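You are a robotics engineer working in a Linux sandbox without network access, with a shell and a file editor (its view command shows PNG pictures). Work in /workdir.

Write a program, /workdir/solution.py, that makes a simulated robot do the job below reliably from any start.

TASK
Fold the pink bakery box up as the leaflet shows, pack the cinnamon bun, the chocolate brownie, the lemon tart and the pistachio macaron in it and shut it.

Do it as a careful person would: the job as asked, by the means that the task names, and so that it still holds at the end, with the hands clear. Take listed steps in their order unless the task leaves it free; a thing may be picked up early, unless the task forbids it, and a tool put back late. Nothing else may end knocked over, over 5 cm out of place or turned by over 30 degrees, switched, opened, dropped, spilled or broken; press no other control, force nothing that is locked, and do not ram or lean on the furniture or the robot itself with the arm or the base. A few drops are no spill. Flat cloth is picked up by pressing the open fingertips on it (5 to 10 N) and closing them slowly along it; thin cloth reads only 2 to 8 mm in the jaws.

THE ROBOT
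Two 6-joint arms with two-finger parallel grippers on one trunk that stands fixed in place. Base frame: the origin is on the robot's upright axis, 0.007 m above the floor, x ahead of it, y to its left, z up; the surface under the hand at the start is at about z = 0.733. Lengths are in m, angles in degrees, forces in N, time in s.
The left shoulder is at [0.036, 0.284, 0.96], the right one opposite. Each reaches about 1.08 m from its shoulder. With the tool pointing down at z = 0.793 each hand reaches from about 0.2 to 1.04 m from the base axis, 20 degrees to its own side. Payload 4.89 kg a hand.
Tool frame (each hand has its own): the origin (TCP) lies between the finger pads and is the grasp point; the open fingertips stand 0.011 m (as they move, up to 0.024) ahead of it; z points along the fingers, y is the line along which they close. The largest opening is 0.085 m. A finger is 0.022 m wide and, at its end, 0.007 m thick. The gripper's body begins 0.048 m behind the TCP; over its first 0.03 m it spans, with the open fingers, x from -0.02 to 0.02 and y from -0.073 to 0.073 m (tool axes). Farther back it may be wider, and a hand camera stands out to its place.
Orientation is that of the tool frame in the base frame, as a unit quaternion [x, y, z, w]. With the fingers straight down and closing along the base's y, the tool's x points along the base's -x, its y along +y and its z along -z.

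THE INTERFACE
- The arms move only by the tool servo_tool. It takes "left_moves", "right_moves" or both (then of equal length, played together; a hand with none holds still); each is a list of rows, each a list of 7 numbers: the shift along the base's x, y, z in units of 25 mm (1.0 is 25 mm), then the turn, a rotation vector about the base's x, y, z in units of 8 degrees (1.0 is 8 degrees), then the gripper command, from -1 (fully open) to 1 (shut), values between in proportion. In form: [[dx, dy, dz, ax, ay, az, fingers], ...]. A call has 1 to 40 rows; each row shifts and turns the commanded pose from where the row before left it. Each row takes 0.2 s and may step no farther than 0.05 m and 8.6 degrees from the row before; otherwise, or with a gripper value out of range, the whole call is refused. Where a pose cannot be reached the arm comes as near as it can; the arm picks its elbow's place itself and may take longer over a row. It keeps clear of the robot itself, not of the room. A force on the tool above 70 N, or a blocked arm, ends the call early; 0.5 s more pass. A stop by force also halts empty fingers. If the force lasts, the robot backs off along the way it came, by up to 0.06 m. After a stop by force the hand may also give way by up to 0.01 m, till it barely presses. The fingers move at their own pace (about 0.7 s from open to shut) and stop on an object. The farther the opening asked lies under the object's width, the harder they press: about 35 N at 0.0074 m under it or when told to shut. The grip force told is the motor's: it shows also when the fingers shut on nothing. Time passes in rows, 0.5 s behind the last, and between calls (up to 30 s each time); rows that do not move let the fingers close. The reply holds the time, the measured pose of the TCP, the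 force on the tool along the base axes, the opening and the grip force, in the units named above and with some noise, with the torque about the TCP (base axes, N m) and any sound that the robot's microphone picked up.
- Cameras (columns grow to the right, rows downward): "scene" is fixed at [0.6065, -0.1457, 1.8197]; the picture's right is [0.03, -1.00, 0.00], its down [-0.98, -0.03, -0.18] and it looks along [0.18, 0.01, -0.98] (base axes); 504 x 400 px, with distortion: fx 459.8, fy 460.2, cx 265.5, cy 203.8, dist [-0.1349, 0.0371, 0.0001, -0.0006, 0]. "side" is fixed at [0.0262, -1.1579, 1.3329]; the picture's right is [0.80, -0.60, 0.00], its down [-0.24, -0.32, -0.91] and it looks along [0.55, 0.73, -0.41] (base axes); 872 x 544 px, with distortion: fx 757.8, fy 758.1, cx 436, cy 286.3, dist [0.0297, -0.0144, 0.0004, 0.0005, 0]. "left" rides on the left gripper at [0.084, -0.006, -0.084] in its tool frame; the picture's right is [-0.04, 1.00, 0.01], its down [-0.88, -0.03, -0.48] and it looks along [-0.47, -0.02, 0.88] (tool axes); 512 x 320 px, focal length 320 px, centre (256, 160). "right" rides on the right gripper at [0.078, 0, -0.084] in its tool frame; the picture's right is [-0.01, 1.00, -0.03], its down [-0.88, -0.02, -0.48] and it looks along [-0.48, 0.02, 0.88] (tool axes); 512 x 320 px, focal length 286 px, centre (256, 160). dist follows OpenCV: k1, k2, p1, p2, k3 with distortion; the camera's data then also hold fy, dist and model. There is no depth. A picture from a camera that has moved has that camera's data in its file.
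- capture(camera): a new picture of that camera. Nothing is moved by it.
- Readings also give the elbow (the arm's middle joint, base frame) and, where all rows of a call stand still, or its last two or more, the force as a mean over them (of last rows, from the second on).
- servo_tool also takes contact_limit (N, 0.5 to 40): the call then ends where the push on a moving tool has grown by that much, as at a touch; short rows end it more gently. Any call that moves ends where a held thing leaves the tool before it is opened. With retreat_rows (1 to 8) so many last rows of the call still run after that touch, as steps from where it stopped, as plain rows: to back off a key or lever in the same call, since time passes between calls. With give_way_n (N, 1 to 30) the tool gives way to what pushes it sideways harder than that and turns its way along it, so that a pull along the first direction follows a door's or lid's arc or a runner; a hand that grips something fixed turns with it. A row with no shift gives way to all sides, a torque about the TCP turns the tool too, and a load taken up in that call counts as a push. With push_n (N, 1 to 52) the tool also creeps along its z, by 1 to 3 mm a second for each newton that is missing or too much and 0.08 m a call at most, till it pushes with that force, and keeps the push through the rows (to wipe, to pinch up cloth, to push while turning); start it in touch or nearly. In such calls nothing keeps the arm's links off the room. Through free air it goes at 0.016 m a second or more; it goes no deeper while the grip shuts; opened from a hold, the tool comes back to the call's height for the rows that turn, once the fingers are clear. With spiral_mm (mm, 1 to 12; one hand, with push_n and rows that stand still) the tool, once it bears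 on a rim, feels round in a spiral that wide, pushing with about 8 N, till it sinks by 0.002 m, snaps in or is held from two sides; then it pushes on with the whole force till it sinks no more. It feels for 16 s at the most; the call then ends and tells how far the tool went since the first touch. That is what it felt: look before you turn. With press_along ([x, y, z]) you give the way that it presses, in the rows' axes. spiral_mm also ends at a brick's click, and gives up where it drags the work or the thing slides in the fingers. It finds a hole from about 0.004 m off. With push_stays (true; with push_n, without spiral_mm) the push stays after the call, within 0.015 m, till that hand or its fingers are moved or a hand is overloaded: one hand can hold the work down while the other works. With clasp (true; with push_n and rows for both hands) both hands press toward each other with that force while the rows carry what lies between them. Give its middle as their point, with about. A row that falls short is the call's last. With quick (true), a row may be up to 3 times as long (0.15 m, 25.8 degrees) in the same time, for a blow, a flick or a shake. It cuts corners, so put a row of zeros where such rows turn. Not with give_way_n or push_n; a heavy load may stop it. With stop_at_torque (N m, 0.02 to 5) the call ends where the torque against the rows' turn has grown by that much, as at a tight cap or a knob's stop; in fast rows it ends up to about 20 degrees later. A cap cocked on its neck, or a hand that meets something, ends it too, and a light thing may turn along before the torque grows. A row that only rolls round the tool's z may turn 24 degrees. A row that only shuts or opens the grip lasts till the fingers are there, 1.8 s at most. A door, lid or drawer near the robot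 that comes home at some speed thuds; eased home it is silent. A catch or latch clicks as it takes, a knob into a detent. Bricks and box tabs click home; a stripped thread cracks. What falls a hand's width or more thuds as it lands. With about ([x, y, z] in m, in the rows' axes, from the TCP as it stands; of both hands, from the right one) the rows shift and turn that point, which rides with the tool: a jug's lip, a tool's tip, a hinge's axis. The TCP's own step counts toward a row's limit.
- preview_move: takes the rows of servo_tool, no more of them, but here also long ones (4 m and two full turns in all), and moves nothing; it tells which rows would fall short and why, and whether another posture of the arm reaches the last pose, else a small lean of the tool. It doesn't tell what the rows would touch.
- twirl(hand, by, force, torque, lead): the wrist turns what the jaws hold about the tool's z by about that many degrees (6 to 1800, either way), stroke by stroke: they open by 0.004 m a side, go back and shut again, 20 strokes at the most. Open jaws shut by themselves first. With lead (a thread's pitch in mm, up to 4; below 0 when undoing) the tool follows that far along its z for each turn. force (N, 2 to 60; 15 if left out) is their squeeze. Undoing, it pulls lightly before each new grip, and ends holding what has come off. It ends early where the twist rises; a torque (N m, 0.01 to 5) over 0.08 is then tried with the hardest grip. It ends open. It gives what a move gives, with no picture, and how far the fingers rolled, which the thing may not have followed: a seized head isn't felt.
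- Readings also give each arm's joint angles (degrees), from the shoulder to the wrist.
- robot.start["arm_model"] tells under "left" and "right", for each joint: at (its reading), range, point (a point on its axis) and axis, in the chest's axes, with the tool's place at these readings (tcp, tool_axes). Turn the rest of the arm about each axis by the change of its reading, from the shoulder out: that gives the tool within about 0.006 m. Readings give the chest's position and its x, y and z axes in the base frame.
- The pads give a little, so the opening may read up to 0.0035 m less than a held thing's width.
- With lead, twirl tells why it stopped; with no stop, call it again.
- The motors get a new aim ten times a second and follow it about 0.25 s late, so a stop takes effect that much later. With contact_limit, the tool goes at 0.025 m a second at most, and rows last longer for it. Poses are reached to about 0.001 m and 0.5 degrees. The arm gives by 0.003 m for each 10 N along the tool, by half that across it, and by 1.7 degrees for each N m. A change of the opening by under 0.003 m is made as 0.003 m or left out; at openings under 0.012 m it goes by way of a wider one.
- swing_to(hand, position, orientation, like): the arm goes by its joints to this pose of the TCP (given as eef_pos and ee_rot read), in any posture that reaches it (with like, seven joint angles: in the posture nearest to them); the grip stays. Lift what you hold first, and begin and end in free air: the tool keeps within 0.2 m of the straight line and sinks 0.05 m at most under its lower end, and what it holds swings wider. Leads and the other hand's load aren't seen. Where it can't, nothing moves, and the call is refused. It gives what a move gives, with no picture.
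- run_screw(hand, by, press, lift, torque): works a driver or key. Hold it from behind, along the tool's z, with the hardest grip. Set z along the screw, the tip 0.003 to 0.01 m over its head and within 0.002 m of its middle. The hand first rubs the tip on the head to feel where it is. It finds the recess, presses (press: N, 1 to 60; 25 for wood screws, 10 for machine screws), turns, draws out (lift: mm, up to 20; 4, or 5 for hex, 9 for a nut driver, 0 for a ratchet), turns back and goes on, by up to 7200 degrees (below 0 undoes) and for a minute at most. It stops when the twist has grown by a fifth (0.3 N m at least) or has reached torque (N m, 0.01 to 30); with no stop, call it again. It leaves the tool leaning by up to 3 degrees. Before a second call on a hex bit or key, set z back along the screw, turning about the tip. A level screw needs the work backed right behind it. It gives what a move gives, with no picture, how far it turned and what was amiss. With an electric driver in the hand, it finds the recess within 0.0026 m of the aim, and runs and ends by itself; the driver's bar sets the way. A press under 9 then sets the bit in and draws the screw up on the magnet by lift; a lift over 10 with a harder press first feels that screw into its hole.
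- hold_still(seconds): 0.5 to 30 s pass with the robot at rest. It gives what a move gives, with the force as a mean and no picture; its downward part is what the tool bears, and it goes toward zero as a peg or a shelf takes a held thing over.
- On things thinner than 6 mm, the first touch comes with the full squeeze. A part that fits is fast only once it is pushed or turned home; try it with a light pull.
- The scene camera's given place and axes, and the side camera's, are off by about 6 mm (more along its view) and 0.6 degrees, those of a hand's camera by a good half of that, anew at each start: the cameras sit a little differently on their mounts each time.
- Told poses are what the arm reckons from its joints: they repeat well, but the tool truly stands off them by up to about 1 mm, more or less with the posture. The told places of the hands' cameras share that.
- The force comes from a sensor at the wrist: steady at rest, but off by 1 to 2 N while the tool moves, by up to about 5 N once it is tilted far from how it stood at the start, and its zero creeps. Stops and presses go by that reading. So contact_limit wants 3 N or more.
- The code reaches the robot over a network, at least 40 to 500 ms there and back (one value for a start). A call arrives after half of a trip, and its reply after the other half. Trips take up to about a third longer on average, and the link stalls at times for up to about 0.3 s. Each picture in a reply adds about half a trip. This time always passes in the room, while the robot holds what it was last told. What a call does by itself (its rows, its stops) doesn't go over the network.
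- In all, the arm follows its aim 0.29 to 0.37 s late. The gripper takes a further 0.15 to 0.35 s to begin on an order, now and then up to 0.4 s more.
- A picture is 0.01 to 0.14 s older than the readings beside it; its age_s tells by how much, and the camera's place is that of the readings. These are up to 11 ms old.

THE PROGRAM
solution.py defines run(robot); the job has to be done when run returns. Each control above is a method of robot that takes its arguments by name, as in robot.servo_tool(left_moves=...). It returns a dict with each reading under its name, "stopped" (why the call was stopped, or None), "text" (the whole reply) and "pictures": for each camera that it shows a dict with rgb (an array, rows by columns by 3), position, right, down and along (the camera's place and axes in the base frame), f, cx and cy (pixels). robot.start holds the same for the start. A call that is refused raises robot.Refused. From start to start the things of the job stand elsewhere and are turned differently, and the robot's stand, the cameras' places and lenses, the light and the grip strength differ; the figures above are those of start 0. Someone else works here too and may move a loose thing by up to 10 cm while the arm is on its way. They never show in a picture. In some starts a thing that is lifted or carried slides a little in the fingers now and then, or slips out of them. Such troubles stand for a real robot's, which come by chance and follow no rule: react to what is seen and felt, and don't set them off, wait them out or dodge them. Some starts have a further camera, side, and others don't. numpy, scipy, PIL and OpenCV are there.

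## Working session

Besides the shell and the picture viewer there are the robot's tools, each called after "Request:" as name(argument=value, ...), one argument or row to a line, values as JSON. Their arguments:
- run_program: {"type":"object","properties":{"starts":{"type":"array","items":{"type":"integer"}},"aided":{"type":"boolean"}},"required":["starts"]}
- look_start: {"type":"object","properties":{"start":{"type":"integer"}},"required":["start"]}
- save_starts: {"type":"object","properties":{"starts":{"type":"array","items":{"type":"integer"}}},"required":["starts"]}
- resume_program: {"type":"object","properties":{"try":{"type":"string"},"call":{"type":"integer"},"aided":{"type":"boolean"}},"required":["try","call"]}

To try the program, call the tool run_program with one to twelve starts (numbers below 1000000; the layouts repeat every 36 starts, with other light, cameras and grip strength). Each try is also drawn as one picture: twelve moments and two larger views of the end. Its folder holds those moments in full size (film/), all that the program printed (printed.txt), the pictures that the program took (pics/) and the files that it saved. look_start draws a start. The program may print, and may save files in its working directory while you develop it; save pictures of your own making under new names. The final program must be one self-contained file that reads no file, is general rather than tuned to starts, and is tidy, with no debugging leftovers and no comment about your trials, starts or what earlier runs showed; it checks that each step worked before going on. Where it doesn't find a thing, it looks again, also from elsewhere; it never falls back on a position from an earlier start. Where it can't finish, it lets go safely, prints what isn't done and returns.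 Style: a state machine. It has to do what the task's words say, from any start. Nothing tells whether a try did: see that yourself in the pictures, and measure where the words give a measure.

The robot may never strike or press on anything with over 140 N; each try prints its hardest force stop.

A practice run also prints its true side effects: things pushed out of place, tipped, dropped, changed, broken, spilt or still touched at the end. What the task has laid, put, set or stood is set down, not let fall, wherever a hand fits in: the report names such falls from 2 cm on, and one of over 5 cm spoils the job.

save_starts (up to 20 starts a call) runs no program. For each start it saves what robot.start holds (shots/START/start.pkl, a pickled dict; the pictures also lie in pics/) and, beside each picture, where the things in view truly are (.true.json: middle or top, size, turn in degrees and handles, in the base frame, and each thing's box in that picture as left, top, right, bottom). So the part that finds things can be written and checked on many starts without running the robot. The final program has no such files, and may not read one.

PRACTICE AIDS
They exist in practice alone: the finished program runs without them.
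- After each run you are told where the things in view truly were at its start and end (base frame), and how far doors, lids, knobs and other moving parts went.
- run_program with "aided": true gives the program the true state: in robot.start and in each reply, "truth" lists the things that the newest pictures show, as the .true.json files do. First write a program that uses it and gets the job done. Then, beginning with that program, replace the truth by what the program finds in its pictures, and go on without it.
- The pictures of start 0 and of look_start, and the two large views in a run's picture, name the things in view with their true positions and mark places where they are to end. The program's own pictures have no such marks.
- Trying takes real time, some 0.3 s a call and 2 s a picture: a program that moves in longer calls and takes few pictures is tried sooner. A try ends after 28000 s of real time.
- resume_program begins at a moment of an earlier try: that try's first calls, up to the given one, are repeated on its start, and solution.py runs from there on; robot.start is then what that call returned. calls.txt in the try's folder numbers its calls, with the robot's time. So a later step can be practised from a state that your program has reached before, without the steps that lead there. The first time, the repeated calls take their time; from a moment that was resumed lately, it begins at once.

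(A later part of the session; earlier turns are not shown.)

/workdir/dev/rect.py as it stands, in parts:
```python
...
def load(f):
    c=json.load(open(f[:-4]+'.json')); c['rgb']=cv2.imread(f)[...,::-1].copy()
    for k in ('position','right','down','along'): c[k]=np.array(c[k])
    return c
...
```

```bash
cd /workdir/dev; cat > lib0.py <<'E'
import numpy as np, cv2, pickle, os, time
from scipy.spatial.transform import Rotation as Rot
np.set_printoptions(precision=1, suppress=True, linewidth=200)
HANDS = ('left', 'right')
DOWN = Rot.from_quat([0, 1, 0, 0])
def rx(a): return Rot.from_euler('x', a, degrees=True)
def ry(a): return Rot.from_euler('y', a, degrees=True)
def rz(a): return Rot.from_euler('z', a, degrees=True)
def sind(a): return np.sin(np.radians(a))
def cosd(a): return np.cos(np.radians(a))
def log(*a):
    with open('log.txt', 'a') as f: print(*a, file=f)
def tiplen(g): return 10.6 - 43.4 + np.sqrt(57.15**2 - (g / 2 - 5.3)**2)
AB = {'right side':'RS','left side':'LS','right front ear':'RFE','left front ear':'LFE','right back ear':'RBE','left back ear':'LBE','front wall':'FW','wall top':'WT','inner wall':'IW','back wall':'BW','lid':'LID','lid flap':'FLAP','right lid wing':'RW','left lid wing':'LW'}
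class Arms:
    """all in box frame, mm"""
    def __init__(s, robot, c, yaw, resume=None):
        s.robot = robot; s.last = robot.start; s.n = 0; s.t0=time.time()
        s.c = np.array(c, float) * 1000; s.R = rz(yaw)
        s.cmd = {h: (s.pos(h), s.rot(h), 85.0) for h in HANDS}
        if resume:
            s.cmd = pickle.load(open(f'/workdir/runs/{resume[0]}/st{resume[1]}.pkl', 'rb')); s.n = resume[1]
    def pos(s, h): return s.R.inv().apply(np.array(s.last[h + '_eef_pos']) * 1000 - s.c)
    def rot(s, h): return s.R.inv() * Rot.from_quat(s.last[h + '_ee_rot'])
    def force(s, h): return s.R.inv().apply(np.array(s.last[h + '_wrist_force']))
    def tip(s, h): return s.pos(h) + s.rot(h).apply([0, 0, tiplen(s.last[h + '_finger_gap'] * 1000)])
    def path(s, h, wps, step, turn):
        p, r, g = s.cmd[h]; out = []
        for w in wps:
            q = p if w[0] is None else np.array(w[0], float); t = r if w[1] is None else w[1]
            g2 = g if len(w) < 3 or w[2] is None else w[2]
            rv = (t * r.inv()).as_rotvec(degrees=True)
            n = max(1, int(np.ceil(np.linalg.norm(q - p) / step)), int(np.ceil(np.linalg.norm(rv) / turn)))
            if len(w) > 3: n = max(n, w[3])
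            for i in range(1, n + 1):
                out.append((p + (q - p) * i / n, Rot.from_rotvec(rv * i / n, degrees=True) * r, g + (g2 - g) * i / n))
            p, r, g = q, t, g2
        return out
    def report(s, hs=HANDS):
        r = s.last; s.n += 1
        pickle.dump(s.cmd, open(f'st{s.n}.pkl', 'wb'))
        T = s.T = {t['name']: t for t in r.get('truth', [])}
        b = T.get('pink bakery box')
        s.ang = {AB[n[16:]]: t['now'] for n, t in sorted(T.items()) if 'now' in t and n[16:] in AB}
        extra = [f'{k}={v}' for k, v in r.items() if 'sound' in k or 'hear' in k]
        log(f"#{s.n} t{r['clock']}", *[f"{h[0].upper()}{s.tip(h)} F{s.force(h)} g{r[h+'_finger_gap']*1000:.1f}/{r[h+'_finger_force']:.0f}" for h in hs], (r['stopped'] or '')[:90], *extra,
            '|', b and f"{s.R.inv().apply(np.array(b['centre'])*1000-s.c).round()} {b['yaw']} {b['tilt']}", ' '.join(f'{k}{v:.0f}' for k, v in s.ang.items() if abs(v) > .4))
    def go(s, step=40, turn=8.0, **kw):
        P = {h: s.path(h, kw.pop(h), step, turn) for h in HANDS if h in kw}
        n = max(len(r) for r in P.values())
        for h in P: P[h] += [P[h][-1]] * (n - len(P[h]))
        for i in range(0, n, 40):
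            rows = {}; seq = {}
            for h in P:
                seq[h] = q = [s.cmd[h]] + P[h][i:i + 40]
                rows[h + '_moves'] = [[float(x) for x in (*s.R.apply(b[0] - a[0]) / 25, *s.R.apply((b[1] * a[1].inv()).as_rotvec(degrees=True)) / 8, np.clip(1 - 2 * b[2] / 85, -1, 1))] for a, b in zip(q, q[1:])]
            s.last = s.robot.servo_tool(**rows, **kw)
            for h in P:
                s.cmd[h] = seq[h][-1]
                if s.last['stopped']:
                    m = s.pos(h); best = None
                    for a, b in zip(seq[h], seq[h][1:]):
                        d = b[0] - a[0]; t = np.clip((m - a[0]) @ d / max(d @ d, 1e-9), 0, 1); p = a[0] + t * d
                        e = np.linalg.norm(p - m)
                        if best is None or e < best[0]: best = (e, (p, Rot.from_rotvec((b[1] * a[1].inv()).as_rotvec() * t) * a[1], b[2]))
                    s.cmd[h] = best[1]
            s.report()
            if s.last['stopped']: break
        return s.last
    def rel(s, h, d, n=1, g=None): return (s.cmd[h][0] + d, None, g, n)
    def wait(s, t): s.last = s.robot.hold_still(seconds=t); s.report()
    def cap(s, *cams):
        for cam in cams:
            r = s.robot.capture(camera=cam); s.n += 1
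            pickle.dump(s.cmd, open(f'st{s.n}.pkl', 'wb'))
            cv2.imwrite(f'c{s.n:03d}_{cam}.png', r['pictures'][cam]['rgb'][..., ::-1])
        log(f'#{s.n} cap', cams, f'real {time.time()-s.t0:.0f}')
        return r
def tip(u, v, w, R, g=0.0, n=1, off=(0, 0, 0)):
    return (np.array([u, v, w]) - R.apply(np.array(off) + [0, 0, tiplen(g)]), R, g, n)
E
cat > e2.py <<'E'
def run(robot):
    A = Arms(robot, [0.749,-0.244,0.733], -12.75)
    RL = rx(-20)*DOWN
    RR = DOWN
    A.go(left=[tip(0,70,150,RL),tip(0,70,10,RL,n=6)], right=[tip(-152,-20,100,RR),tip(-157,-20,4,RR,n=6)])
    A.go(left=[tip(0,70,-2,RL)], step=2)
    r=A.go(right=[tip(-157,-20,-5,RR)], step=1, contact_limit=4)
    z=A.tip('right')[2]+A.force('right')[2]*0.3
    A.go(right=[tip(-157,-20,z+0.7,RR)])
    r=A.go(right=[tip(-146,-20,z+0.7,RR)], step=1, contact_limit=4)
    p=A.cmd['right'][0]
    for a in (0,4,10,20,35,60):
        r=A.go(right=[tip(p[0]+1+54*(1-cosd(a)),-20,z+.7+54*sind(min(a,35)),RR)], step=3)
    A.cap('left')
    for u in (-105,-98,-130,-85,-125,-70,-120,-55,-120):
        r=A.go(right=[tip(u,-20,25,RR)], step=12)
    A.cap('left','side')
    A.wait(10)
E
cat lib0.py e2.py > ../solution.py
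```

```text
(no output)
```

Request:
run_program(
  starts=[0],
  aided=true,
)

```text
start 0: the program ran to its end; ended at 46 s after 24 calls; force stops 0; side effects: bakebox is still touched; picture: runs/005_start0/film.png
truly, at the start (base frame, m): pink bakery box middle [0.749, -0.244, 0.734], turned 167.0 degrees; cinnamon bun middle [0.841, 0.051, 0.758], turned -176.0 degrees; pink bakery box inside top [0.748, -0.246, 0.736], turned 167.0 degrees; chocolate brownie middle [0.775, 0.102, 0.756], turned -14.0 degrees; lemon tart middle [0.697, 0.066, 0.755], turned -113.0 degrees; pistachio macaron middle [0.918, 0.107, 0.757], turned 52.0 degrees; pink bakery box right side middle [0.638, -0.219, 0.734], turned to 0.0 degrees (shut 90.0, open 0.0); pink bakery box right back ear middle [0.613, -0.334, 0.734], turned to 0.0 degrees (shut 90.0, open 0.0); pink bakery box back wall middle [0.723, -0.359, 0.734], turned to -0.0 degrees (shut 90.0, open 0.0); pink bakery box right front ear middle [0.664, -0.105, 0.734], turned to -0.0 degrees (shut 90.0, open 0.0); pink bakery box right lid wing middle [0.597, -0.451, 0.734], turned to 0.0 degrees (shut 90.0, open 0.0); pink bakery box lid middle [0.698, -0.47, 0.734], turned to 0.0 degrees (shut 90.0, open 0.0); pink bakery box front wall middle [0.775, -0.129, 0.734], turned to -0.0 degrees (shut 90.0, open 0.0); pink bakery box left side middle [0.859, -0.269, 0.734], turned to 0.0 degrees (shut 90.0, open 0.0); pink bakery box left back ear middle [0.833, -0.384, 0.734], turned to 0.0 degrees (shut 90.0, open 0.0); pink bakery box wall top middle [0.781, -0.1, 0.734], turned to -0.0 degrees (shut 90.0, open 0.0)
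truly, at the end (base frame, m): pink bakery box middle [0.755, -0.244, 0.734], turned 168.0 degrees; cinnamon bun middle [0.841, 0.051, 0.758], turned -176.0 degrees; pink bakery box inside top [0.755, -0.246, 0.736], turned 168.0 degrees; chocolate brownie middle [0.775, 0.102, 0.756], turned -14.0 degrees; lemon tart middle [0.697, 0.066, 0.755], turned -113.0 degrees; pistachio macaron middle [0.918, 0.107, 0.757], turned 52.0 degrees; pink bakery box front wall middle [0.779, -0.128, 0.734], turned to 0.0 degrees (shut 90.0, open 0.0); pink bakery box right side middle [0.644, -0.221, 0.735], turned to 1.4 degrees (shut 90.0, open 0.0); pink bakery box wall top middle [0.785, -0.099, 0.734], turned to -0.0 degrees (shut 90.0, open 0.0); pink bakery box inner wall middle [0.791, -0.07, 0.734], turned to -0.0 degrees (shut 90.0, open 0.0); pink bakery box right back ear middle [0.621, -0.336, 0.735], turned to 0.0 degrees (shut 90.0, open 0.0); pink bakery box right front ear middle [0.668, -0.106, 0.735], turned to 0.0 degrees (shut 90.0, open 0.0); pink bakery box left front ear middle [0.89, -0.152, 0.734], turned to 0.0 degrees (shut 90.0, open 0.0); pink bakery box left side middle [0.866, -0.267, 0.734], turned to 0.0 degrees (shut 90.0, open 0.0); pink bakery box back wall middle [0.731, -0.36, 0.734], turned to -0.0 degrees (shut 90.0, open 0.0); pink bakery box right lid wing middle [0.607, -0.453, 0.734], turned to 0.0 degrees (shut 90.0, open 0.0)
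truly, parts that move: pink bakery box right side turns from 90 (shut) to 0 (open) degrees: 0 at the start, 0 to 1.4 on the way, 1.4 at the end; pink bakery box right back ear turns from 90 (shut) to 0 (open) degrees: 0 at the start, 0 to 0 on the way, 0 at the end; pink bakery box back wall turns from 90 (shut) to 0 (open) degrees: -0 at the start, -0 to -0 on the way, -0 at the end; pink bakery box right front ear turns from 90 (shut) to 0 (open) degrees: -0 at the start, -0 to -0 on the way, 0 at the end; pink bakery box right lid wing turns from 90 (shut) to 0 (open) degrees: 0 at the start, 0 to 0 on the way, 0 at the end; pink bakery box lid turns from 90 (shut) to 0 (open) degrees: 0 at the start, 0 to 0 on the way, 0 at the end; pink bakery box front wall turns from 90 (shut) to 0 (open) degrees: -0 at the start, -0 to -0 on the way, 0 at the end; pink bakery box left side turns from 90 (shut) to 0 (open) degrees: 0 at the start, 0 to 0 on the way, 0 at the end
```

```bash
cd /workdir; cat $(ls -d runs/* | tail -1)/log.txt
```

```text
#1 t4.1 L[-0.5 69.7  9.4] F[ 0.7 -1.1  0.7] g0.0/28 R[-156.5  -19.6    4. ] F[-0.1  0.2  0.2] g0.0/26  | [0. 0. 1.] 167.0 0 
#2 t6.1 L[-0.7 70.   3.5] F[-2.6  0.5 10.7] g0.0/28 R[-156.9  -19.6    4.3] F[-0.1  0.2  0.1] g0.0/27  | [0. 0. 1.] 167.0 0 
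#3 t8.3 L[-0.5 69.9  4.1] F[ 0.9 -1.2  2.7] g0.0/28 R[-157.4  -19.8   -0.5] F[0.2 0.2 0.4] g0.0/26 stopped in row 8 (right hand): the force on the tool changed by as much as was asked; the  | [0. 0. 1.] 167.0 0 
#4 t9.2 L[-0.4 69.9  4.1] F[ 0.7 -1.5  2.8] g0.0/28 R[-156.3  -19.6   -0.4] F[-0.2  0.2  0.1] g0.0/27  | [0. 0. 1.] 167.0 0 
#5 t12.2 L[-0.3 70.3  4.1] F[1.4 0.  2.9] g0.0/28 R[-146.3  -19.7   -0.1] F[-2.5 -0.6  0.7] g0.0/27  | [4. 1. 1.] 168.0 0 
#6 t13.1 L[-0.4 70.2  4.1] F[1.3 0.2 3. ] g0.0/28 R[-145.   -19.3    0.1] F[-2.6 -0.8  0.4] g0.0/27  | [5. 1. 1.] 168.0 0 
#7 t14.2 L[-0.4 70.1  4.1] F[ 1.6 -0.7  3. ] g0.0/28 R[-144.1  -19.     3.7] F[-1.  -0.1 -0.4] g0.0/27  | [6. 1. 1.] 168.0 0 RS1
#8 t15.4 L[-0.4 70.   4. ] F[ 1.1 -0.6  3.2] g0.0/28 R[-144.1  -19.2    9.9] F[ 0.1  0.1 -0.2] g0.0/27  | [6. 1. 1.] 168.0 0 RS1
#9 t16.9 L[-0.4 70.   4. ] F[ 0.6 -0.9  3.7] g0.0/28 R[-141.2  -19.2   19.2] F[0.3 0.4 0. ] g0.0/26  | [6. 1. 1.] 168.0 0 RS1
#10 t18.7 L[-0.4 70.   4. ] F[ 0.9 -1.1  3.7] g0.0/28 R[-134.5  -19.7   31.4] F[-0.1  0.3 -0.5] g0.0/27  | [6. 1. 1.] 168.0 0 RS1
#11 t20.6 L[-0.4 70.   4. ] F[ 0.9 -0.8  3.5] g0.0/28 R[-117.5  -19.3   31.5] F[-0.5 -0.   0.7] g0.0/27  | [6. 1. 1.] 168.0 0 RS1
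#12 cap ('left',) real 40
#13 t21.9 L[-0.4 70.   4. ] F[ 0.5 -0.8  3.7] g0.0/28 R[-104.5  -18.9   25.5] F[0.  0.7 0.3] g0.0/26  | [6. 1. 1.] 168.0 0 RS1
#14 t22.9 L[-0.4 70.   4. ] F[ 0.6 -0.8  4.2] g0.0/28 R[-98.  -19.4  24.8] F[-0.2 -0.1  0. ] g0.0/27  | [6. 1. 1.] 168.0 0 RS1
#15 t24.2 L[-0.4 70.   4. ] F[ 0.7 -1.2  4. ] g0.0/28 R[-129.9  -19.1   25.4] F[ 0.6 -0.2  0.2] g0.0/26  | [6. 1. 1.] 168.0 0 RS1
#16 t25.8 L[-0.4 70.   4. ] F[-0.  -0.8  4. ] g0.0/28 R[-84.4 -18.9  25.5] F[ 0.2  0.3 -0.1] g0.0/27  | [6. 1. 1.] 168.0 0 RS1
#17 t27.3 L[-0.4 70.   4. ] F[ 0.8 -1.1  3.7] g0.0/28 R[-125.2  -19.    25.3] F[0.6 0.2 0.5] g0.0/27  | [6. 1. 1.] 168.0 0 RS1
#18 t29.1 L[-0.4 70.   4. ] F[ 0.7 -0.9  3.6] g0.0/28 R[-69.7 -19.3  25.3] F[-0.4  0.3  0.5] g0.0/27  | [6. 1. 1.] 168.0 0 RS1
#19 t30.8 L[-0.4 70.   4. ] F[ 0.7 -1.2  3.4] g0.0/28 R[-120.   -18.8   25.4] F[0.8 0.2 0. ] g0.0/26  | [6. 1. 1.] 168.0 0 RS1
#20 t32.8 L[-0.4 70.1  4. ] F[ 0.4 -1.   4.1] g0.0/28 R[-55.2 -19.4  24.7] F[0.2 0.2 0.3] g0.0/26  | [6. 1. 1.] 168.0 0 RS1
#21 t34.7 L[-0.4 70.1  4. ] F[ 1.  -1.5  3.6] g0.0/29 R[-120.3  -18.7   25.3] F[ 0.5 -0.1  0. ] g0.0/27  | [6. 1. 1.] 168.0 0 RS1
#23 cap ('left', 'side') real 68
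#24 t45.7 L[-0.4 70.1  4. ] F[ 0.8 -0.8  3.6] g0.0/28 R[-120.1  -18.8   25.2] F[0.3 0.1 0. ] g0.0/26  | [6. 1. 1.] 168.0 0 RS1
```

```bash
cd /workdir/dev; cat > e2.py <<'E'
def run(robot):
    A = Arms(robot, [0.749,-0.244,0.733], -12.75)
    RL = rx(-20)*DOWN
    RR = DOWN
    A.go(left=[tip(0,70,150,RL),tip(0,50,10,RL,n=6)], right=[tip(-152,-20,100,RR),tip(-157,20,4,RR,n=6)])
    A.go(left=[tip(0,50,-4,RL)], step=3)
    log('zero rows'); A.go(left=[(None,None,None,3)])
    log('1mm deeper'); A.go(left=[A.rel('left',[0,0,-1])])
    log('8mm deeper'); A.go(left=[A.rel('left',[0,0,-4],2)])
    log('right only'); A.go(right=[A.rel('right',[0,0,-1])])
    log('right only'); A.go(right=[A.rel('right',[0,0,-1])])
    log('push'); r=A.go(left=[(None,None,None,5)], push_n=25, push_stays=True, press_along=[0,0,-1]); log(r['text'].split('chest axes')[1])
    r=A.go(right=[tip(-157,20,-5,RR)], step=1, contact_limit=4)
    z=A.tip('right')[2]+A.force('right')[2]*0.3
    for F in (5,9,14):
        A.go(right=[tip(-157,20,12,RR),tip(-157,20,z+0.7,RR,n=3)])
        r=A.go(right=[tip(-140,20,z+0.7,RR)], step=1.5, contact_limit=3)
        p=A.cmd['right'][0]
        r=A.go(right=[(None,None,None,4)]+[tip(p[0]+54*(1-cosd(a)),20,z+.7+54*sind(a),RR) for a in (4,10,15,20)], step=2,push_n=F,press_along=list(A.R.apply([1,0,0])))
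        log(r['text'].split('chest axes')[1])
        A.cmd['right']=(A.pos('right'),RR,0)
        if A.ang['RS']>12: break
    A.go(right=[tip(p[0]+1+54*(1-cosd(a)),20,z+.7+54*sind(min(a,35)),RR) for a in (27,35,45,60)],step=3)
    A.cap('left')
    A.go(right=[tip(-122,-40,30,RR)])
    for u in (-105,-98,-130,-85,-125,-70,-120,-55,-120):
        r=A.go(right=[tip(u,-40,25,RR)], step=12)
    A.cap('left','side')
    A.wait(5)
E
cat lib0.py e2.py > ../solution.py
```

```text
(no output)
```

Request:
run_program(
  starts=[0],
  aided=true,
)

```text
start 0: the program ran to its end; ended at 64 s after 33 calls; force stops 0; side effects: bakebox is still touched; picture: runs/006_start0/film.png
truly, at the start (base frame, m): pink bakery box middle [0.749, -0.244, 0.734], turned 167.0 degrees; cinnamon bun middle [0.841, 0.051, 0.758], turned -176.0 degrees; pink bakery box inside top [0.748, -0.246, 0.736], turned 167.0 degrees; chocolate brownie middle [0.775, 0.102, 0.756], turned -14.0 degrees; lemon tart middle [0.697, 0.066, 0.755], turned -113.0 degrees; pistachio macaron middle [0.918, 0.107, 0.757], turned 52.0 degrees; pink bakery box right side middle [0.638, -0.219, 0.734], turned to 0.0 degrees (shut 90.0, open 0.0); pink bakery box right back ear middle [0.613, -0.334, 0.734], turned to 0.0 degrees (shut 90.0, open 0.0); pink bakery box back wall middle [0.723, -0.359, 0.734], turned to -0.0 degrees (shut 90.0, open 0.0); pink bakery box right front ear middle [0.664, -0.105, 0.734], turned to -0.0 degrees (shut 90.0, open 0.0); pink bakery box right lid wing middle [0.597, -0.451, 0.734], turned to 0.0 degrees (shut 90.0, open 0.0); pink bakery box lid middle [0.698, -0.47, 0.734], turned to 0.0 degrees (shut 90.0, open 0.0); pink bakery box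 front wall middle [0.775, -0.129, 0.734], turned to -0.0 degrees (shut 90.0, open 0.0); pink bakery box left side middle [0.859, -0.269, 0.734], turned to 0.0 degrees (shut 90.0, open 0.0); pink bakery box left back ear middle [0.833, -0.384, 0.734], turned to 0.0 degrees (shut 90.0, open 0.0); pink bakery box wall top middle [0.781, -0.1, 0.734], turned to -0.0 degrees (shut 90.0, open 0.0)
truly, at the end (base frame, m): pink bakery box middle [0.753, -0.245, 0.734], turned 168.0 degrees; cinnamon bun middle [0.841, 0.051, 0.758], turned -176.0 degrees; pink bakery box inside top [0.752, -0.247, 0.736], turned 168.0 degrees; chocolate brownie middle [0.775, 0.102, 0.756], turned -14.0 degrees; lemon tart middle [0.697, 0.066, 0.755], turned -113.0 degrees; pistachio macaron middle [0.918, 0.107, 0.757], turned 52.0 degrees; pink bakery box right side middle [0.642, -0.221, 0.735], turned to 1.3 degrees (shut 90.0, open 0.0); pink bakery box front wall middle [0.778, -0.129, 0.734], turned to 0.0 degrees (shut 90.0, open 0.0); pink bakery box right back ear middle [0.617, -0.336, 0.735], turned to 0.0 degrees (shut 90.0, open 0.0); pink bakery box wall top middle [0.784, -0.1, 0.734], turned to -0.0 degrees (shut 90.0, open 0.0); pink bakery box inner wall middle [0.79, -0.071, 0.734], turned to -0.0 degrees (shut 90.0, open 0.0); pink bakery box right front ear middle [0.667, -0.106, 0.735], turned to 0.0 degrees (shut 90.0, open 0.0); pink bakery box left side middle [0.863, -0.269, 0.734], turned to 0.0 degrees (shut 90.0, open 0.0); pink bakery box left front ear middle [0.888, -0.154, 0.734], turned to 0.0 degrees (shut 90.0, open 0.0); pink bakery box back wall middle [0.728, -0.361, 0.734], turned to 0.0 degrees (shut 90.0, open 0.0); pink bakery box right lid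 wing middle [0.602, -0.453, 0.734], turned to 0.0 degrees (shut 90.0, open 0.0)
truly, parts that move: pink bakery box right side turns from 90 (shut) to 0 (open) degrees: 0 at the start, 0 to 1.3 on the way, 1.3 at the end; pink bakery box right back ear turns from 90 (shut) to 0 (open) degrees: 0 at the start, 0 to 0 on the way, 0 at the end; pink bakery box back wall turns from 90 (shut) to 0 (open) degrees: -0 at the start, -0 to -0 on the way, 0 at the end; pink bakery box right front ear turns from 90 (shut) to 0 (open) degrees: -0 at the start, -0 to -0 on the way, 0 at the end; pink bakery box right lid wing turns from 90 (shut) to 0 (open) degrees: 0 at the start, 0 to 0 on the way, 0 at the end; pink bakery box lid turns from 90 (shut) to 0 (open) degrees: 0 at the start, 0 to 0 on the way, 0 at the end; pink bakery box front wall turns from 90 (shut) to 0 (open) degrees: -0 at the start, -0 to -0 on the way, 0 at the end; pink bakery box left side turns from 90 (shut) to 0 (open) degrees: 0 at the start, 0 to 0 on the way, 0 at the end
```

```bash
cd /workdir; cat $(ls -d runs/* | tail -1)/log.txt
```

```text
#1 t4.1 L[-0.2 49.4 10.1] F[ 0.2 -1.3  0.7] g0.0/28 R[-156.8   20.     4.2] F[ 0.2 -0.4  0.4] g0.0/26  | [0. 0. 1.] 167.0 0 
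#2 t5.9 L[-0.3 49.5  3.3] F[-3.3  0.2 13.8] g0.0/27 R[-157.1   20.1    4.5] F[ 0.  -0.2  0.2] g0.0/27  | [0. 0. 1.] 167.0 0 
zero rows
#3 t7.2 L[-0.3 49.5  3.3] F[-3.4  0.5 13.9] g0.0/27 R[-157.1   20.1    4.5] F[-0.3 -0.3  0.3] g0.0/27  | [0. 0. 1.] 167.0 0 
1mm deeper
#4 t8.2 L[-0.3 49.5  3.3] F[-3.4  0.9 14.6] g0.0/28 R[-157.1   20.1    4.5] F[-0.1 -0.3  0.6] g0.0/27  | [0. 0. 1.] 167.0 0 
8mm deeper
#5 t9.3 L[-0.3 49.5  3.1] F[-5.7  1.6 21.2] g0.0/28 R[-157.2   20.1    4.7] F[-0.1 -0.1  0.4] g0.0/27  | [0. 0. 1.] 167.0 0 
right only
#6 t10.2 L[-0.2 49.5  3.1] F[-5.6  1.3 21.3] g0.0/28 R[-157.1   20.3    3.5] F[0.1 0.1 0.5] g0.0/27  | [0. 0. 1.] 167.0 0 
right only
#7 t11.2 L[-0.2 49.5  3.1] F[-5.3  1.1 21.5] g0.0/28 R[-156.9   20.5    2.6] F[-0.1  0.1  0.1] g0.0/26  | [0. 0. 1.] 167.0 0 
push
#8 t12.9 L[-0.2 49.5  3. ] F[-6.6  1.7 25.1] g0.0/28 R[-156.9   20.5    2.8] F[-0.3 -0.1  0.2] g0.0/26  | [0. 0. 1.] 167.0 0 
: [[1.0, 0.0, 0.0007], [0.0, 1.0, -0.0002], [-0.0007, 0.0002, 1.0]]
#9 t14.7 L[-0.3 49.5  3. ] F[-6.7  1.8 24.6] g0.0/28 R[-156.8   20.5   -0.4] F[-0.6 -0.8  2. ] g0.0/27 stopped in row 6 (right hand): the force on the tool changed by as much as was asked; the  | [0. 0. 1.] 167.0 0 
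#10 t16.2 L[-0.2 49.5  3. ] F[-6.4  1.5 24.5] g0.0/27 R[-156.6   19.9    0.2] F[0.6 0.2 0.7] g0.0/27  | [0. 0. 1.] 167.0 0 
#11 t18.3 L[-0.2 49.4  3. ] F[-5.9  1.5 24.4] g0.0/28 R[-150.4   20.3    1.3] F[-0.   0.1 -0.4] g0.0/27 stopped in row 7 (right hand): the force on the tool changed by as much as was asked; the  | [0. 0. 1.] 167.0 0 
#12 t22.0 L[ 0.3 49.5  3. ] F[-4.6  1.6 24.8] g0.0/28 R[-136.3   20.    19.6] F[-0.1  0.5 -0.2] g0.0/27  | [0. 0. 1.] 167.0 0 RS1
: [[1.0, 0.0, 0.0007], [0.0, 1.0, -0.0002], [-0.0007, 0.0002, 1.0]]
#13 t23.6 L[ 0.3 49.4  3. ] F[-4.2  1.3 24.2] g0.0/28 R[-157.4   20.     0.6] F[0.1 0.  0.4] g0.0/26  | [0. 0. 1.] 167.0 0 RS1
#14 t25.7 L[ 0.3 49.4  3. ] F[-3.7  1.5 24.3] g0.0/28 R[-150.2   20.8    0.5] F[-0.1  0.1  0.1] g0.0/27 stopped in row 8 (right hand): the force on the tool changed by as much as was asked; the  | [0. 0. 1.] 167.0 0 RS1
#15 t29.4 L[ 1.4 49.4  3.2] F[-1.5  0.8 23.5] g0.0/28 R[-135.9   19.7   18.9] F[0.2 0.  0.4] g0.0/27  | [ 2. -1.  1.] 168.0 0 
: [[1.0, 0.0, 0.0006], [0.0, 1.0, -0.0002], [-0.0006, 0.0002, 1.0]]
#16 t31.0 L[ 1.4 49.4  3.2] F[-1.6  1.1 23.7] g0.0/28 R[-156.8   20.4    0.5] F[ 0.3 -0.3 -0.1] g0.0/27  | [ 2. -1.  1.] 168.0 0 
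#17 t33.3 L[ 1.5 49.3  3.2] F[-1.3  0.8 23.3] g0.0/28 R[-149.1   20.2    1.4] F[ 0.4  0.2 -0.3] g0.0/27 stopped in row 9 (right hand): the force on the tool changed by as much as was asked; the  | [ 2. -1.  1.] 168.0 0 
#18 t37.0 L[ 2.5 50.   3.3] F[ 1.9 -0.3 24.8] g0.0/28 R[-111.9   19.8   19.9] F[ 0.1  0.3 -0.3] g0.0/26  | [ 4. -0.  1.] 168.0 0 RS1
: [[1.0, 0.0, 0.0006], [0.0, 1.0, -0.0002], [-0.0006, 0.0002, 1.0]]
#19 t42.0 L[ 2.4 50.   3.3] F[ 2.3 -0.2 24.6] g0.0/27 R[-121.3   19.8   31.6] F[-0.6  0.4  0. ] g0.0/26  | [ 4. -0.  1.] 168.0 0 RS1
#20 cap ('left',) real 74
#21 t43.3 L[ 2.5 49.9  3.3] F[-0.1  1.6 24.8] g0.0/28 R[-122.3  -40.    29.9] F[0.4 0.5 0.2] g0.0/27  | [ 4. -0.  1.] 168.0 0 RS1
#22 t44.4 L[ 2.5 49.9  3.3] F[ 0.7  1.7 25.3] g0.0/28 R[-105.6  -39.8   25.1] F[-0.3  0.3  0.7] g0.0/27  | [ 4. -0.  1.] 168.0 0 RS1
#23 t45.5 L[ 2.5 49.9  3.4] F[ 1.   1.4 24.7] g0.0/28 R[-98.2 -39.7  24.9] F[0.1 0.4 0.1] g0.0/27  | [ 4. -0.  1.] 168.0 0 RS1
#24 t47.0 L[ 2.5 49.9  3.3] F[ 0.8  1.8 25.2] g0.0/28 R[-129.8  -39.8   24.7] F[0.8 0.3 0.2] g0.0/27  | [ 4. -0.  1.] 168.0 0 RS1
#25 t48.6 L[ 2.5 49.9  3.3] F[ 1.2  1.7 25. ] g0.0/28 R[-84.9 -39.4  24.8] F[-0.5 -0.1  0.1] g0.0/27  | [ 4. -0.  1.] 168.0 0 RS1
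#26 t50.3 L[ 2.5 49.9  3.3] F[ 1.3  1.7 25. ] g0.0/28 R[-125.2  -40.    24.8] F[ 0.5 -0.2  0.2] g0.0/26  | [ 4. -0.  1.] 168.0 0 RS1
#27 t52.1 L[ 2.5 49.9  3.3] F[ 0.8  1.3 25. ] g0.0/28 R[-70.5 -39.5  25. ] F[-0.4  0.  -0.2] g0.0/27  | [ 4. -0.  1.] 168.0 0 RS1
#28 t54.0 L[ 2.5 49.8  3.3] F[ 1.4  1.4 25.3] g0.0/28 R[-120.7  -39.2   24.9] F[ 0.9 -0.1  0.2] g0.0/27  | [ 4. -0.  1.] 168.0 0 RS1
#29 t56.0 L[ 2.5 49.8  3.3] F[ 1.2  1.2 25. ] g0.0/28 R[-55.4 -39.6  24.7] F[-0.3  0.2 -0.3] g0.0/28  | [ 4. -0.  1.] 168.0 0 RS1
#30 t58.1 L[ 2.5 49.8  3.3] F[ 1.2  1.2 25.1] g0.0/28 R[-120.8  -40.    24.6] F[ 0.6 -0.2  0.4] g0.0/27  | [ 4. -0.  1.] 168.0 0 RS1
#32 cap ('left', 'side') real 104
#33 t64.1 L[ 2.5 49.8  3.3] F[ 1.1  1.6 25.3] g0.0/28 R[-120.7  -40.    24.6] F[ 0.5 -0.2  0.4] g0.0/26  | [ 4. -0.  1.] 168.0 0 RS1
```

```bash
cd /workdir/dev; cat > e3.py <<'E'
def run(robot):
    A = Arms(robot, [0.749,-0.244,0.733], -12.75, resume=('006_start0',9))
    z=-0.2
    A.go(right=[A.rel('right',[0,0,30])])
    # tool y along -u
    for tilt,F in ((8,7),(20,7),(8,14)):
        R = ry(-tilt)*rz(90)*DOWN; g=85; off=(0,42.5,0)
        h=z+7*sind(tilt)+0.5
        log('variant',tilt,F,R.apply([0,1,0]),R.apply([0,0,1]))
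        A.go(right=[tip(-147,-20,20,R,g,off=off),tip(-147,-20,h,R,g,n=5,off=off)])
        A.go(right=[tip(-135,-20,h,R,g,off=off)], step=1.5, contact_limit=3)
        u=(A.cmd['right'][0]+R.apply(np.array(off)+[0,0,tiplen(g)]))[0]; log('edge',u)
        for i in range(4):
            d=(F+A.force('right')[0])*0.3
            if d<0.4: break
            u+=d; A.go(right=[tip(u,-20,h,R,g,off=off)])
        for a in (2,4,7,10,15,20,30):
            A.go(right=[tip(u+54*(1-cosd(a)),-20,h+54*sind(a),R,g,off=off)],step=2)
            if a in (4,15): A.cap('right')
            if A.ang['RS']<a-6: break
        else: break
E
cat lib0.py e3.py > ../solution.py
```

```text
(no output)
```

Request:
resume_program(
  try="006_start0",
  call=9,
  aided=true,
)

```text
start 0: the program ran to its end; ended at 53 s after 31 calls; force stops 0; side effects: bakebox is still touched; picture: runs/007_start0/film.png
truly, at the start (base frame, m): pink bakery box middle [0.749, -0.244, 0.734], turned 167.0 degrees; cinnamon bun middle [0.841, 0.051, 0.758], turned -176.0 degrees; pink bakery box inside top [0.748, -0.246, 0.736], turned 167.0 degrees; chocolate brownie middle [0.775, 0.102, 0.756], turned -14.0 degrees; lemon tart middle [0.697, 0.066, 0.755], turned -113.0 degrees; pistachio macaron middle [0.918, 0.107, 0.757], turned 52.0 degrees; pink bakery box right side middle [0.638, -0.219, 0.734], turned to 0.0 degrees (shut 90.0, open 0.0); pink bakery box right back ear middle [0.613, -0.334, 0.734], turned to 0.0 degrees (shut 90.0, open 0.0); pink bakery box back wall middle [0.723, -0.359, 0.734], turned to -0.0 degrees (shut 90.0, open 0.0); pink bakery box right front ear middle [0.664, -0.105, 0.734], turned to -0.0 degrees (shut 90.0, open 0.0); pink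 bakery box right lid wing middle [0.597, -0.451, 0.734], turned to 0.0 degrees (shut 90.0, open 0.0); pink bakery box lid middle [0.698, -0.47, 0.734], turned to 0.0 degrees (shut 90.0, open 0.0); pink bakery box front wall middle [0.775, -0.129, 0.734], turned to -0.0 degrees (shut 90.0, open 0.0); pink bakery box left side middle [0.859, -0.269, 0.734], turned to 0.0 degrees (shut 90.0, open 0.0); pink bakery box left back ear middle [0.833, -0.384, 0.734], turned to 0.0 degrees (shut 90.0, open 0.0); pink bakery box wall top middle [0.781, -0.1, 0.734], turned to -0.0 degrees (shut 90.0, open 0.0)
truly, at the end (base frame, m): pink bakery box middle [0.749, -0.244, 0.734], turned 167.0 degrees; cinnamon bun middle [0.841, 0.051, 0.758], turned -176.0 degrees; pink bakery box inside top [0.749, -0.246, 0.736], turned 167.0 degrees; chocolate brownie middle [0.775, 0.102, 0.756], turned -14.0 degrees; lemon tart middle [0.697, 0.066, 0.755], turned -113.0 degrees; pistachio macaron middle [0.918, 0.107, 0.757], turned 52.0 degrees; pink bakery box right side middle [0.639, -0.22, 0.734], turned to -0.0 degrees (shut 90.0, open 0.0); pink bakery box front wall middle [0.775, -0.129, 0.734], turned to 0.0 degrees (shut 90.0, open 0.0); pink bakery box wall top middle [0.782, -0.1, 0.734], turned to -0.0 degrees (shut 90.0, open 0.0); pink bakery box right back ear middle [0.613, -0.334, 0.734], turned to 0.0 degrees (shut 90.0, open 0.0); pink bakery box inner wall middle [0.788, -0.071, 0.734], turned to -0.0 degrees (shut 90.0, open 0.0); pink bakery box left side middle [0.86, -0.269, 0.734], turned to 0.0 degrees (shut 90.0, open 0.0); pink bakery box right front ear middle [0.665, -0.105, 0.734], turned to 0.0 degrees (shut 90.0, open 0.0); pink bakery box left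 front ear middle [0.885, -0.155, 0.734], turned to 0.0 degrees (shut 90.0, open 0.0); pink bakery box back wall middle [0.723, -0.36, 0.734], turned to 0.0 degrees (shut 90.0, open 0.0); pink bakery box left back ear middle [0.834, -0.384, 0.734], turned to 0.0 degrees (shut 90.0, open 0.0)
truly, parts that move: pink bakery box right side turns from 90 (shut) to 0 (open) degrees: 0 at the start, 0 to 0 on the way, -0 at the end; pink bakery box right back ear turns from 90 (shut) to 0 (open) degrees: 0 at the start, 0 to 0 on the way, 0 at the end; pink bakery box back wall turns from 90 (shut) to 0 (open) degrees: -0 at the start, -0 to -0 on the way, 0 at the end; pink bakery box right front ear turns from 90 (shut) to 0 (open) degrees: -0 at the start, -0 to -0 on the way, 0 at the end; pink bakery box right lid wing turns from 90 (shut) to 0 (open) degrees: 0 at the start, 0 to 0 on the way, 0 at the end; pink bakery box lid turns from 90 (shut) to 0 (open) degrees: 0 at the start, 0 to 0 on the way, 0 at the end; pink bakery box front wall turns from 90 (shut) to 0 (open) degrees: -0 at the start, -0 to -0 on the way, 0 at the end; pink bakery box left side turns from 90 (shut) to 0 (open) degrees: 0 at the start, 0 to 0 on the way, 0 at the end
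```

```bash
cd /workdir; cat $(ls -d runs/* | tail -1)/log.txt
```

```text
#10 t16.5 L[-0.1 49.4  3.1] F[-6.5  2.1 25.3] g0.0/27 R[-155.9   20.1   29.2] F[0.3 0.4 0.1] g0.0/27  | [0. 0. 1.] 167.0 0 
variant 8 7 [-1.   0.  -0.1] [ 0.1 -0.  -1. ]
#11 t20.6 L[ 0.1 49.3  3.1] F[-6.6  1.6 25. ] g0.0/28 R[-104.4  -19.7    7.4] F[-0.4  0.3  0.1] g85.1/0  | [0. 0. 1.] 167.0 0 
#12 t22.7 L[ 0.1 49.3  3.1] F[-5.7  1.8 24.7] g0.0/28 R[-96.4 -19.8   8. ] F[0.  0.4 2.1] g85.5/1 stopped in row 7 (right hand): the force on the tool changed by as much as was asked; the  | [0. 0. 1.] 167.0 0 
edge -138.45997439985166
#13 t23.6 L[ 0.1 49.3  3.1] F[-6.5  1.6 24.6] g0.0/28 R[-95.6 -19.6   8.7] F[-1.6  1.3  2.5] g85.1/0  | [0. 0. 1.] 167.0 0 
#14 t24.6 L[ 0.1 49.3  3.1] F[-6.5  1.5 24.9] g0.0/28 R[-94.3 -19.8   8.9] F[-3.7  0.5  4.4] g85.5/0  | [0. 0. 1.] 167.0 0 
#15 t25.5 L[ 0.1 49.3  3.1] F[-6.1  1.6 24.1] g0.0/28 R[-92.5 -19.9   8.9] F[-2.8  0.4  4.3] g85.1/0  | [0. 0. 1.] 167.0 0 
#16 t26.4 L[ 0.1 49.2  3.1] F[-6.5  1.7 24.4] g0.0/28 R[-91.3 -19.6   9. ] F[-1.9 -0.3  3.6] g85.1/0  | [0. 0. 1.] 167.0 0 
#17 t27.4 L[ 0.2 49.3  3.1] F[-6.6  1.5 25. ] g0.0/28 R[-90.8 -20.    9.4] F[-0.6 -0.5  1.2] g85.1/0  | [0. 0. 1.] 167.0 0 
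#18 t28.3 L[ 0.2 49.3  3.1] F[-6.5  1.7 24.8] g0.0/27 R[-90.3 -19.4  11.1] F[-0.   0.1 -0.8] g85.1/0  | [0. 0. 1.] 167.0 0 
#19 cap ('right',) real 26
#20 t29.6 L[ 0.2 49.3  3.1] F[-6.6  1.4 24.8] g0.0/27 R[-90.  -19.8  14.2] F[ 0.2  0.3 -0.5] g85.1/0  | [0. 0. 1.] 167.0 0 
variant 20 7 [-0.9  0.  -0.3] [ 0.3  0.  -0.9]
#21 t31.8 L[ 0.3 49.3  3.1] F[-6.7  1.9 25.1] g0.0/28 R[-107.8  -19.2   17.3] F[ 0.2  0.3 -0.7] g85.1/0  | [0. 0. 1.] 167.0 0 
#22 t34.0 L[ 0.3 49.3  3.1] F[-6.1  1.8 24.5] g0.0/28 R[-98.3 -19.5  17.4] F[ 1.4 -0.2  0. ] g85.5/0 stopped in row 8 (right hand): the force on the tool changed by as much as was asked; the  | [0. 0. 1.] 167.0 0 
edge -138.2319971414741
#23 t35.0 L[ 0.4 49.2  3.1] F[-5.7  1.3 24.4] g0.0/27 R[-96.8 -19.3  17.8] F[-2.4  0.7  2.6] g85.1/0  | [0. 0. 1.] 167.0 0 
#24 t35.9 L[ 0.4 49.2  3.1] F[-6.2  1.1 24.6] g0.0/28 R[-94.9 -19.8  18.5] F[-1.5  0.4  2.2] g85.1/0  | [0. 0. 1.] 167.0 0 
#25 t36.9 L[ 0.4 49.2  3.1] F[-5.8  1.1 24.5] g0.0/28 R[-93.6 -19.6  18.7] F[-1.9  1.   2.9] g85.1/0  | [0. 0. 1.] 167.0 0 
#26 t37.8 L[ 0.5 49.2  3.1] F[-5.6  1.5 24.4] g0.0/28 R[-91.5 -19.6  19. ] F[-2.1  0.5  2.1] g85.1/0  | [0. 0. 1.] 167.0 0 
#27 t38.8 L[ 0.5 49.2  3.1] F[-5.7  1.4 24.8] g0.0/28 R[-91.  -19.5  19.4] F[ 0.2 -0.3 -1.3] g85.1/0  | [0. 0. 1.] 167.0 0 
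#28 t39.7 L[ 0.5 49.2  3.1] F[-5.4  1.3 24.5] g0.0/27 R[-91.6 -19.4  20.8] F[ 0.6 -0.3 -1.3] g85.1/0  | [0. 0. 1.] 167.0 0 
#29 cap ('right',) real 46
#30 t41.0 L[ 0.5 49.2  3.1] F[-5.7  1.5 24.8] g0.0/28 R[-90.8 -18.8  23.9] F[ 0.2  0.4 -1. ] g85.1/0  | [0. 0. 1.] 167.0 0 
variant 8 14 [-1.   0.  -0.1] [ 0.1 -0.  -1. ]
#31 t43.2 L[ 0.5 49.2  3.1] F[-5.5  1.1 24.9] g0.0/27 R[-104.7  -18.8    7. ] F[0.5 0.5 0. ] g85.1/0  | [0. 0. 1.] 167.0 0 
#32 t45.5 L[ 0.6 49.2  3.1] F[-5.   1.  24.2] g0.0/27 R[-96.3 -19.4   8. ] F[-0.3 -0.5  2.1] g85.5/1 stopped in row 8 (right hand): the force on the tool changed by as much as was asked; the  | [0. 0. 1.] 167.0 0 
edge -138.35318490975865
#33 t46.4 L[ 0.6 49.2  3.1] F[-4.7  1.1 24.2] g0.0/28 R[-93.  -19.    8.9] F[-4.5  0.3  3.9] g85.1/0  | [0. 0. 1.] 167.0 0 
#34 t47.4 L[ 0.6 49.2  3.1] F[-4.9  1.1 24.6] g0.0/28 R[-89.8 -19.5   9. ] F[-2.  -0.1  3.1] g85.1/0  | [0. 0. 1.] 167.0 0 
#35 t48.3 L[ 0.6 49.2  3.1] F[-4.8  1.  24.3] g0.0/27 R[-86.5 -19.5   9. ] F[-2.2  0.7  3.3] g85.1/0  | [0. 0. 1.] 167.0 0 
#36 t49.3 L[ 0.6 49.2  3.1] F[-4.6  1.  24. ] g0.0/27 R[-83.6 -19.3   8.8] F[-2.8  0.1  4.3] g85.1/0  | [0. 0. 1.] 167.0 0 
#37 t50.2 L[ 0.7 49.3  3.1] F[-5.   1.3 24.5] g0.0/27 R[-82.3 -19.1   9.5] F[ 0.1 -0.3  0.1] g85.1/1  | [0. 0. 1.] 167.0 0 
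#38 t51.1 L[ 0.7 49.3  3.1] F[-4.5  0.9 24.1] g0.0/28 R[-81.6 -19.6  11.3] F[ 0.1  0.1 -0.4] g85.1/0  | [0. 0. 1.] 167.0 0 
#39 cap ('right',) real 66
#40 t52.5 L[ 0.7 49.3  3.1] F[-5.   0.5 24.8] g0.0/28 R[-81.6 -19.4  14.2] F[ 0.1 -0.1 -0.9] g85.1/0  | [0. 0. 1.] 167.0 0 
```

```bash
cd /workdir/dev; cat > e3.py <<'E'
def run(robot):
    A = Arms(robot, [0.749,-0.244,0.733], -12.75, resume=('006_start0',9))
    z=-0.4
    A.go(right=[A.rel('right',[0,0,30])])
    for tilt,g,oy,F in ((4,85,42.5,6),(0,0,-7,6),(10,85,42.5,6),(4,50,25,10),(-8,0,-7,8)):
        R = ry(-tilt)*rz(90)*DOWN; off=(0,oy,0)
        h=z+max(0,7*sind(tilt))-1.2
        log('variant',tilt,g,F)
        A.go(right=[tip(-147,-20,20,R,g,off=off,n=4),tip(-147,-20,h,R,g,n=5,off=off)])
        u=-140
        A.go(right=[tip(u,-20,h,R,g,off=off)], step=2)
        for i in range(5):
            d=(F+A.force('right')[0])*0.25
            if d<0.3: break
            u+=d; A.go(right=[tip(u,-20,h,R,g,off=off)])
        A.cap('right')
        for a in (2,3.5,5,7,10,15,20,30):
            A.go(right=[tip(u+54*(1-cosd(a)),-20,h+54*sind(a),R,g,off=off)],step=2)
            if a in (5,15): A.cap('right')
            if A.ang['RS']<a-6: break
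        else: break
E
cat lib0.py e3.py > ../solution.py
```

```text
(no output)
```

Request:
resume_program(
  try="006_start0",
  call=9,
  aided=true,
)

```text
start 0: the program ran to its end; ended at 80 s after 62 calls; force stops 0; side effects: bakebox is still touched; bakebox right side is still touched; picture: runs/008_start0/film.png
truly, at the start (base frame, m): pink bakery box middle [0.749, -0.244, 0.734], turned 167.0 degrees; cinnamon bun middle [0.841, 0.051, 0.758], turned -176.0 degrees; pink bakery box inside top [0.748, -0.246, 0.736], turned 167.0 degrees; chocolate brownie middle [0.775, 0.102, 0.756], turned -14.0 degrees; lemon tart middle [0.697, 0.066, 0.755], turned -113.0 degrees; pistachio macaron middle [0.918, 0.107, 0.757], turned 52.0 degrees; pink bakery box right side middle [0.638, -0.219, 0.734], turned to 0.0 degrees (shut 90.0, open 0.0); pink bakery box right back ear middle [0.613, -0.334, 0.734], turned to 0.0 degrees (shut 90.0, open 0.0); pink bakery box back wall middle [0.723, -0.359, 0.734], turned to -0.0 degrees (shut 90.0, open 0.0); pink bakery box right front ear middle [0.664, -0.105, 0.734], turned to -0.0 degrees (shut 90.0, open 0.0); pink bakery box right lid wing middle [0.597, -0.451, 0.734], turned to 0.0 degrees (shut 90.0, open 0.0); pink bakery box lid middle [0.698, -0.47, 0.734], turned to 0.0 degrees (shut 90.0, open 0.0); pink bakery box front wall middle [0.775, -0.129, 0.734], turned to -0.0 degrees (shut 90.0, open 0.0); pink bakery box left side middle [0.859, -0.269, 0.734], turned to 0.0 degrees (shut 90.0, open 0.0); pink bakery box left back ear middle [0.833, -0.384, 0.734], turned to 0.0 degrees (shut 90.0, open 0.0); pink bakery box wall top middle [0.781, -0.1, 0.734], turned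 to -0.0 degrees (shut 90.0, open 0.0)
truly, at the end (base frame, m): pink bakery box middle [0.752, -0.245, 0.734], turned 168.0 degrees; cinnamon bun middle [0.841, 0.051, 0.758], turned -176.0 degrees; pink bakery box inside top [0.752, -0.247, 0.736], turned 168.0 degrees; lemon tart middle [0.697, 0.066, 0.755], turned -113.0 degrees; pistachio macaron middle [0.918, 0.107, 0.757], turned 52.0 degrees; pink bakery box right side middle [0.644, -0.222, 0.746], turned to 26.5 degrees (shut 90.0, open 0.0); pink bakery box front wall middle [0.777, -0.129, 0.734], turned to 0.0 degrees (shut 90.0, open 0.0); pink bakery box wall top middle [0.783, -0.1, 0.734], turned to -0.0 degrees (shut 90.0, open 0.0); pink bakery box right back ear middle [0.62, -0.337, 0.746], turned to 0.0 degrees (shut 90.0, open 0.0); pink bakery box inner wall middle [0.789, -0.071, 0.734], turned to -0.0 degrees (shut 90.0, open 0.0); pink bakery box right front ear middle [0.669, -0.107, 0.746], turned to 0.0 degrees (shut 90.0, open 0.0); pink bakery box left side middle [0.863, -0.269, 0.734], turned to 0.0 degrees (shut 90.0, open 0.0); pink bakery box left front ear middle [0.887, -0.154, 0.734], turned to 0.0 degrees (shut 90.0, open 0.0); pink bakery box back wall middle [0.727, -0.361, 0.734], turned to 0.0 degrees (shut 90.0, open 0.0); pink bakery box left back ear middle [0.838, -0.384, 0.734], turned to 0.0 degrees (shut 90.0, open 0.0); pink bakery box right lid wing middle [0.602, -0.453, 0.734], turned to 0.0 degrees (shut 90.0, open 0.0)
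truly, parts that move: pink bakery box right side turns from 90 (shut) to 0 (open) degrees: 0 at the start, 0 to 26.5 on the way, 26.5 at the end; pink bakery box right back ear turns from 90 (shut) to 0 (open) degrees: 0 at the start, 0 to 0 on the way, 0 at the end; pink bakery box back wall turns from 90 (shut) to 0 (open) degrees: -0 at the start, -0 to -0 on the way, 0 at the end; pink bakery box right front ear turns from 90 (shut) to 0 (open) degrees: -0 at the start, -0 to -0 on the way, 0 at the end; pink bakery box right lid wing turns from 90 (shut) to 0 (open) degrees: 0 at the start, 0 to 0 on the way, 0 at the end; pink bakery box lid turns from 90 (shut) to 0 (open) degrees: 0 at the start, 0 to 0 on the way, 0 at the end; pink bakery box front wall turns from 90 (shut) to 0 (open) degrees: -0 at the start, -0 to -0 on the way, 0 at the end; pink bakery box left side turns from 90 (shut) to 0 (open) degrees: 0 at the start, 0 to 0 on the way, 0 at the end
```

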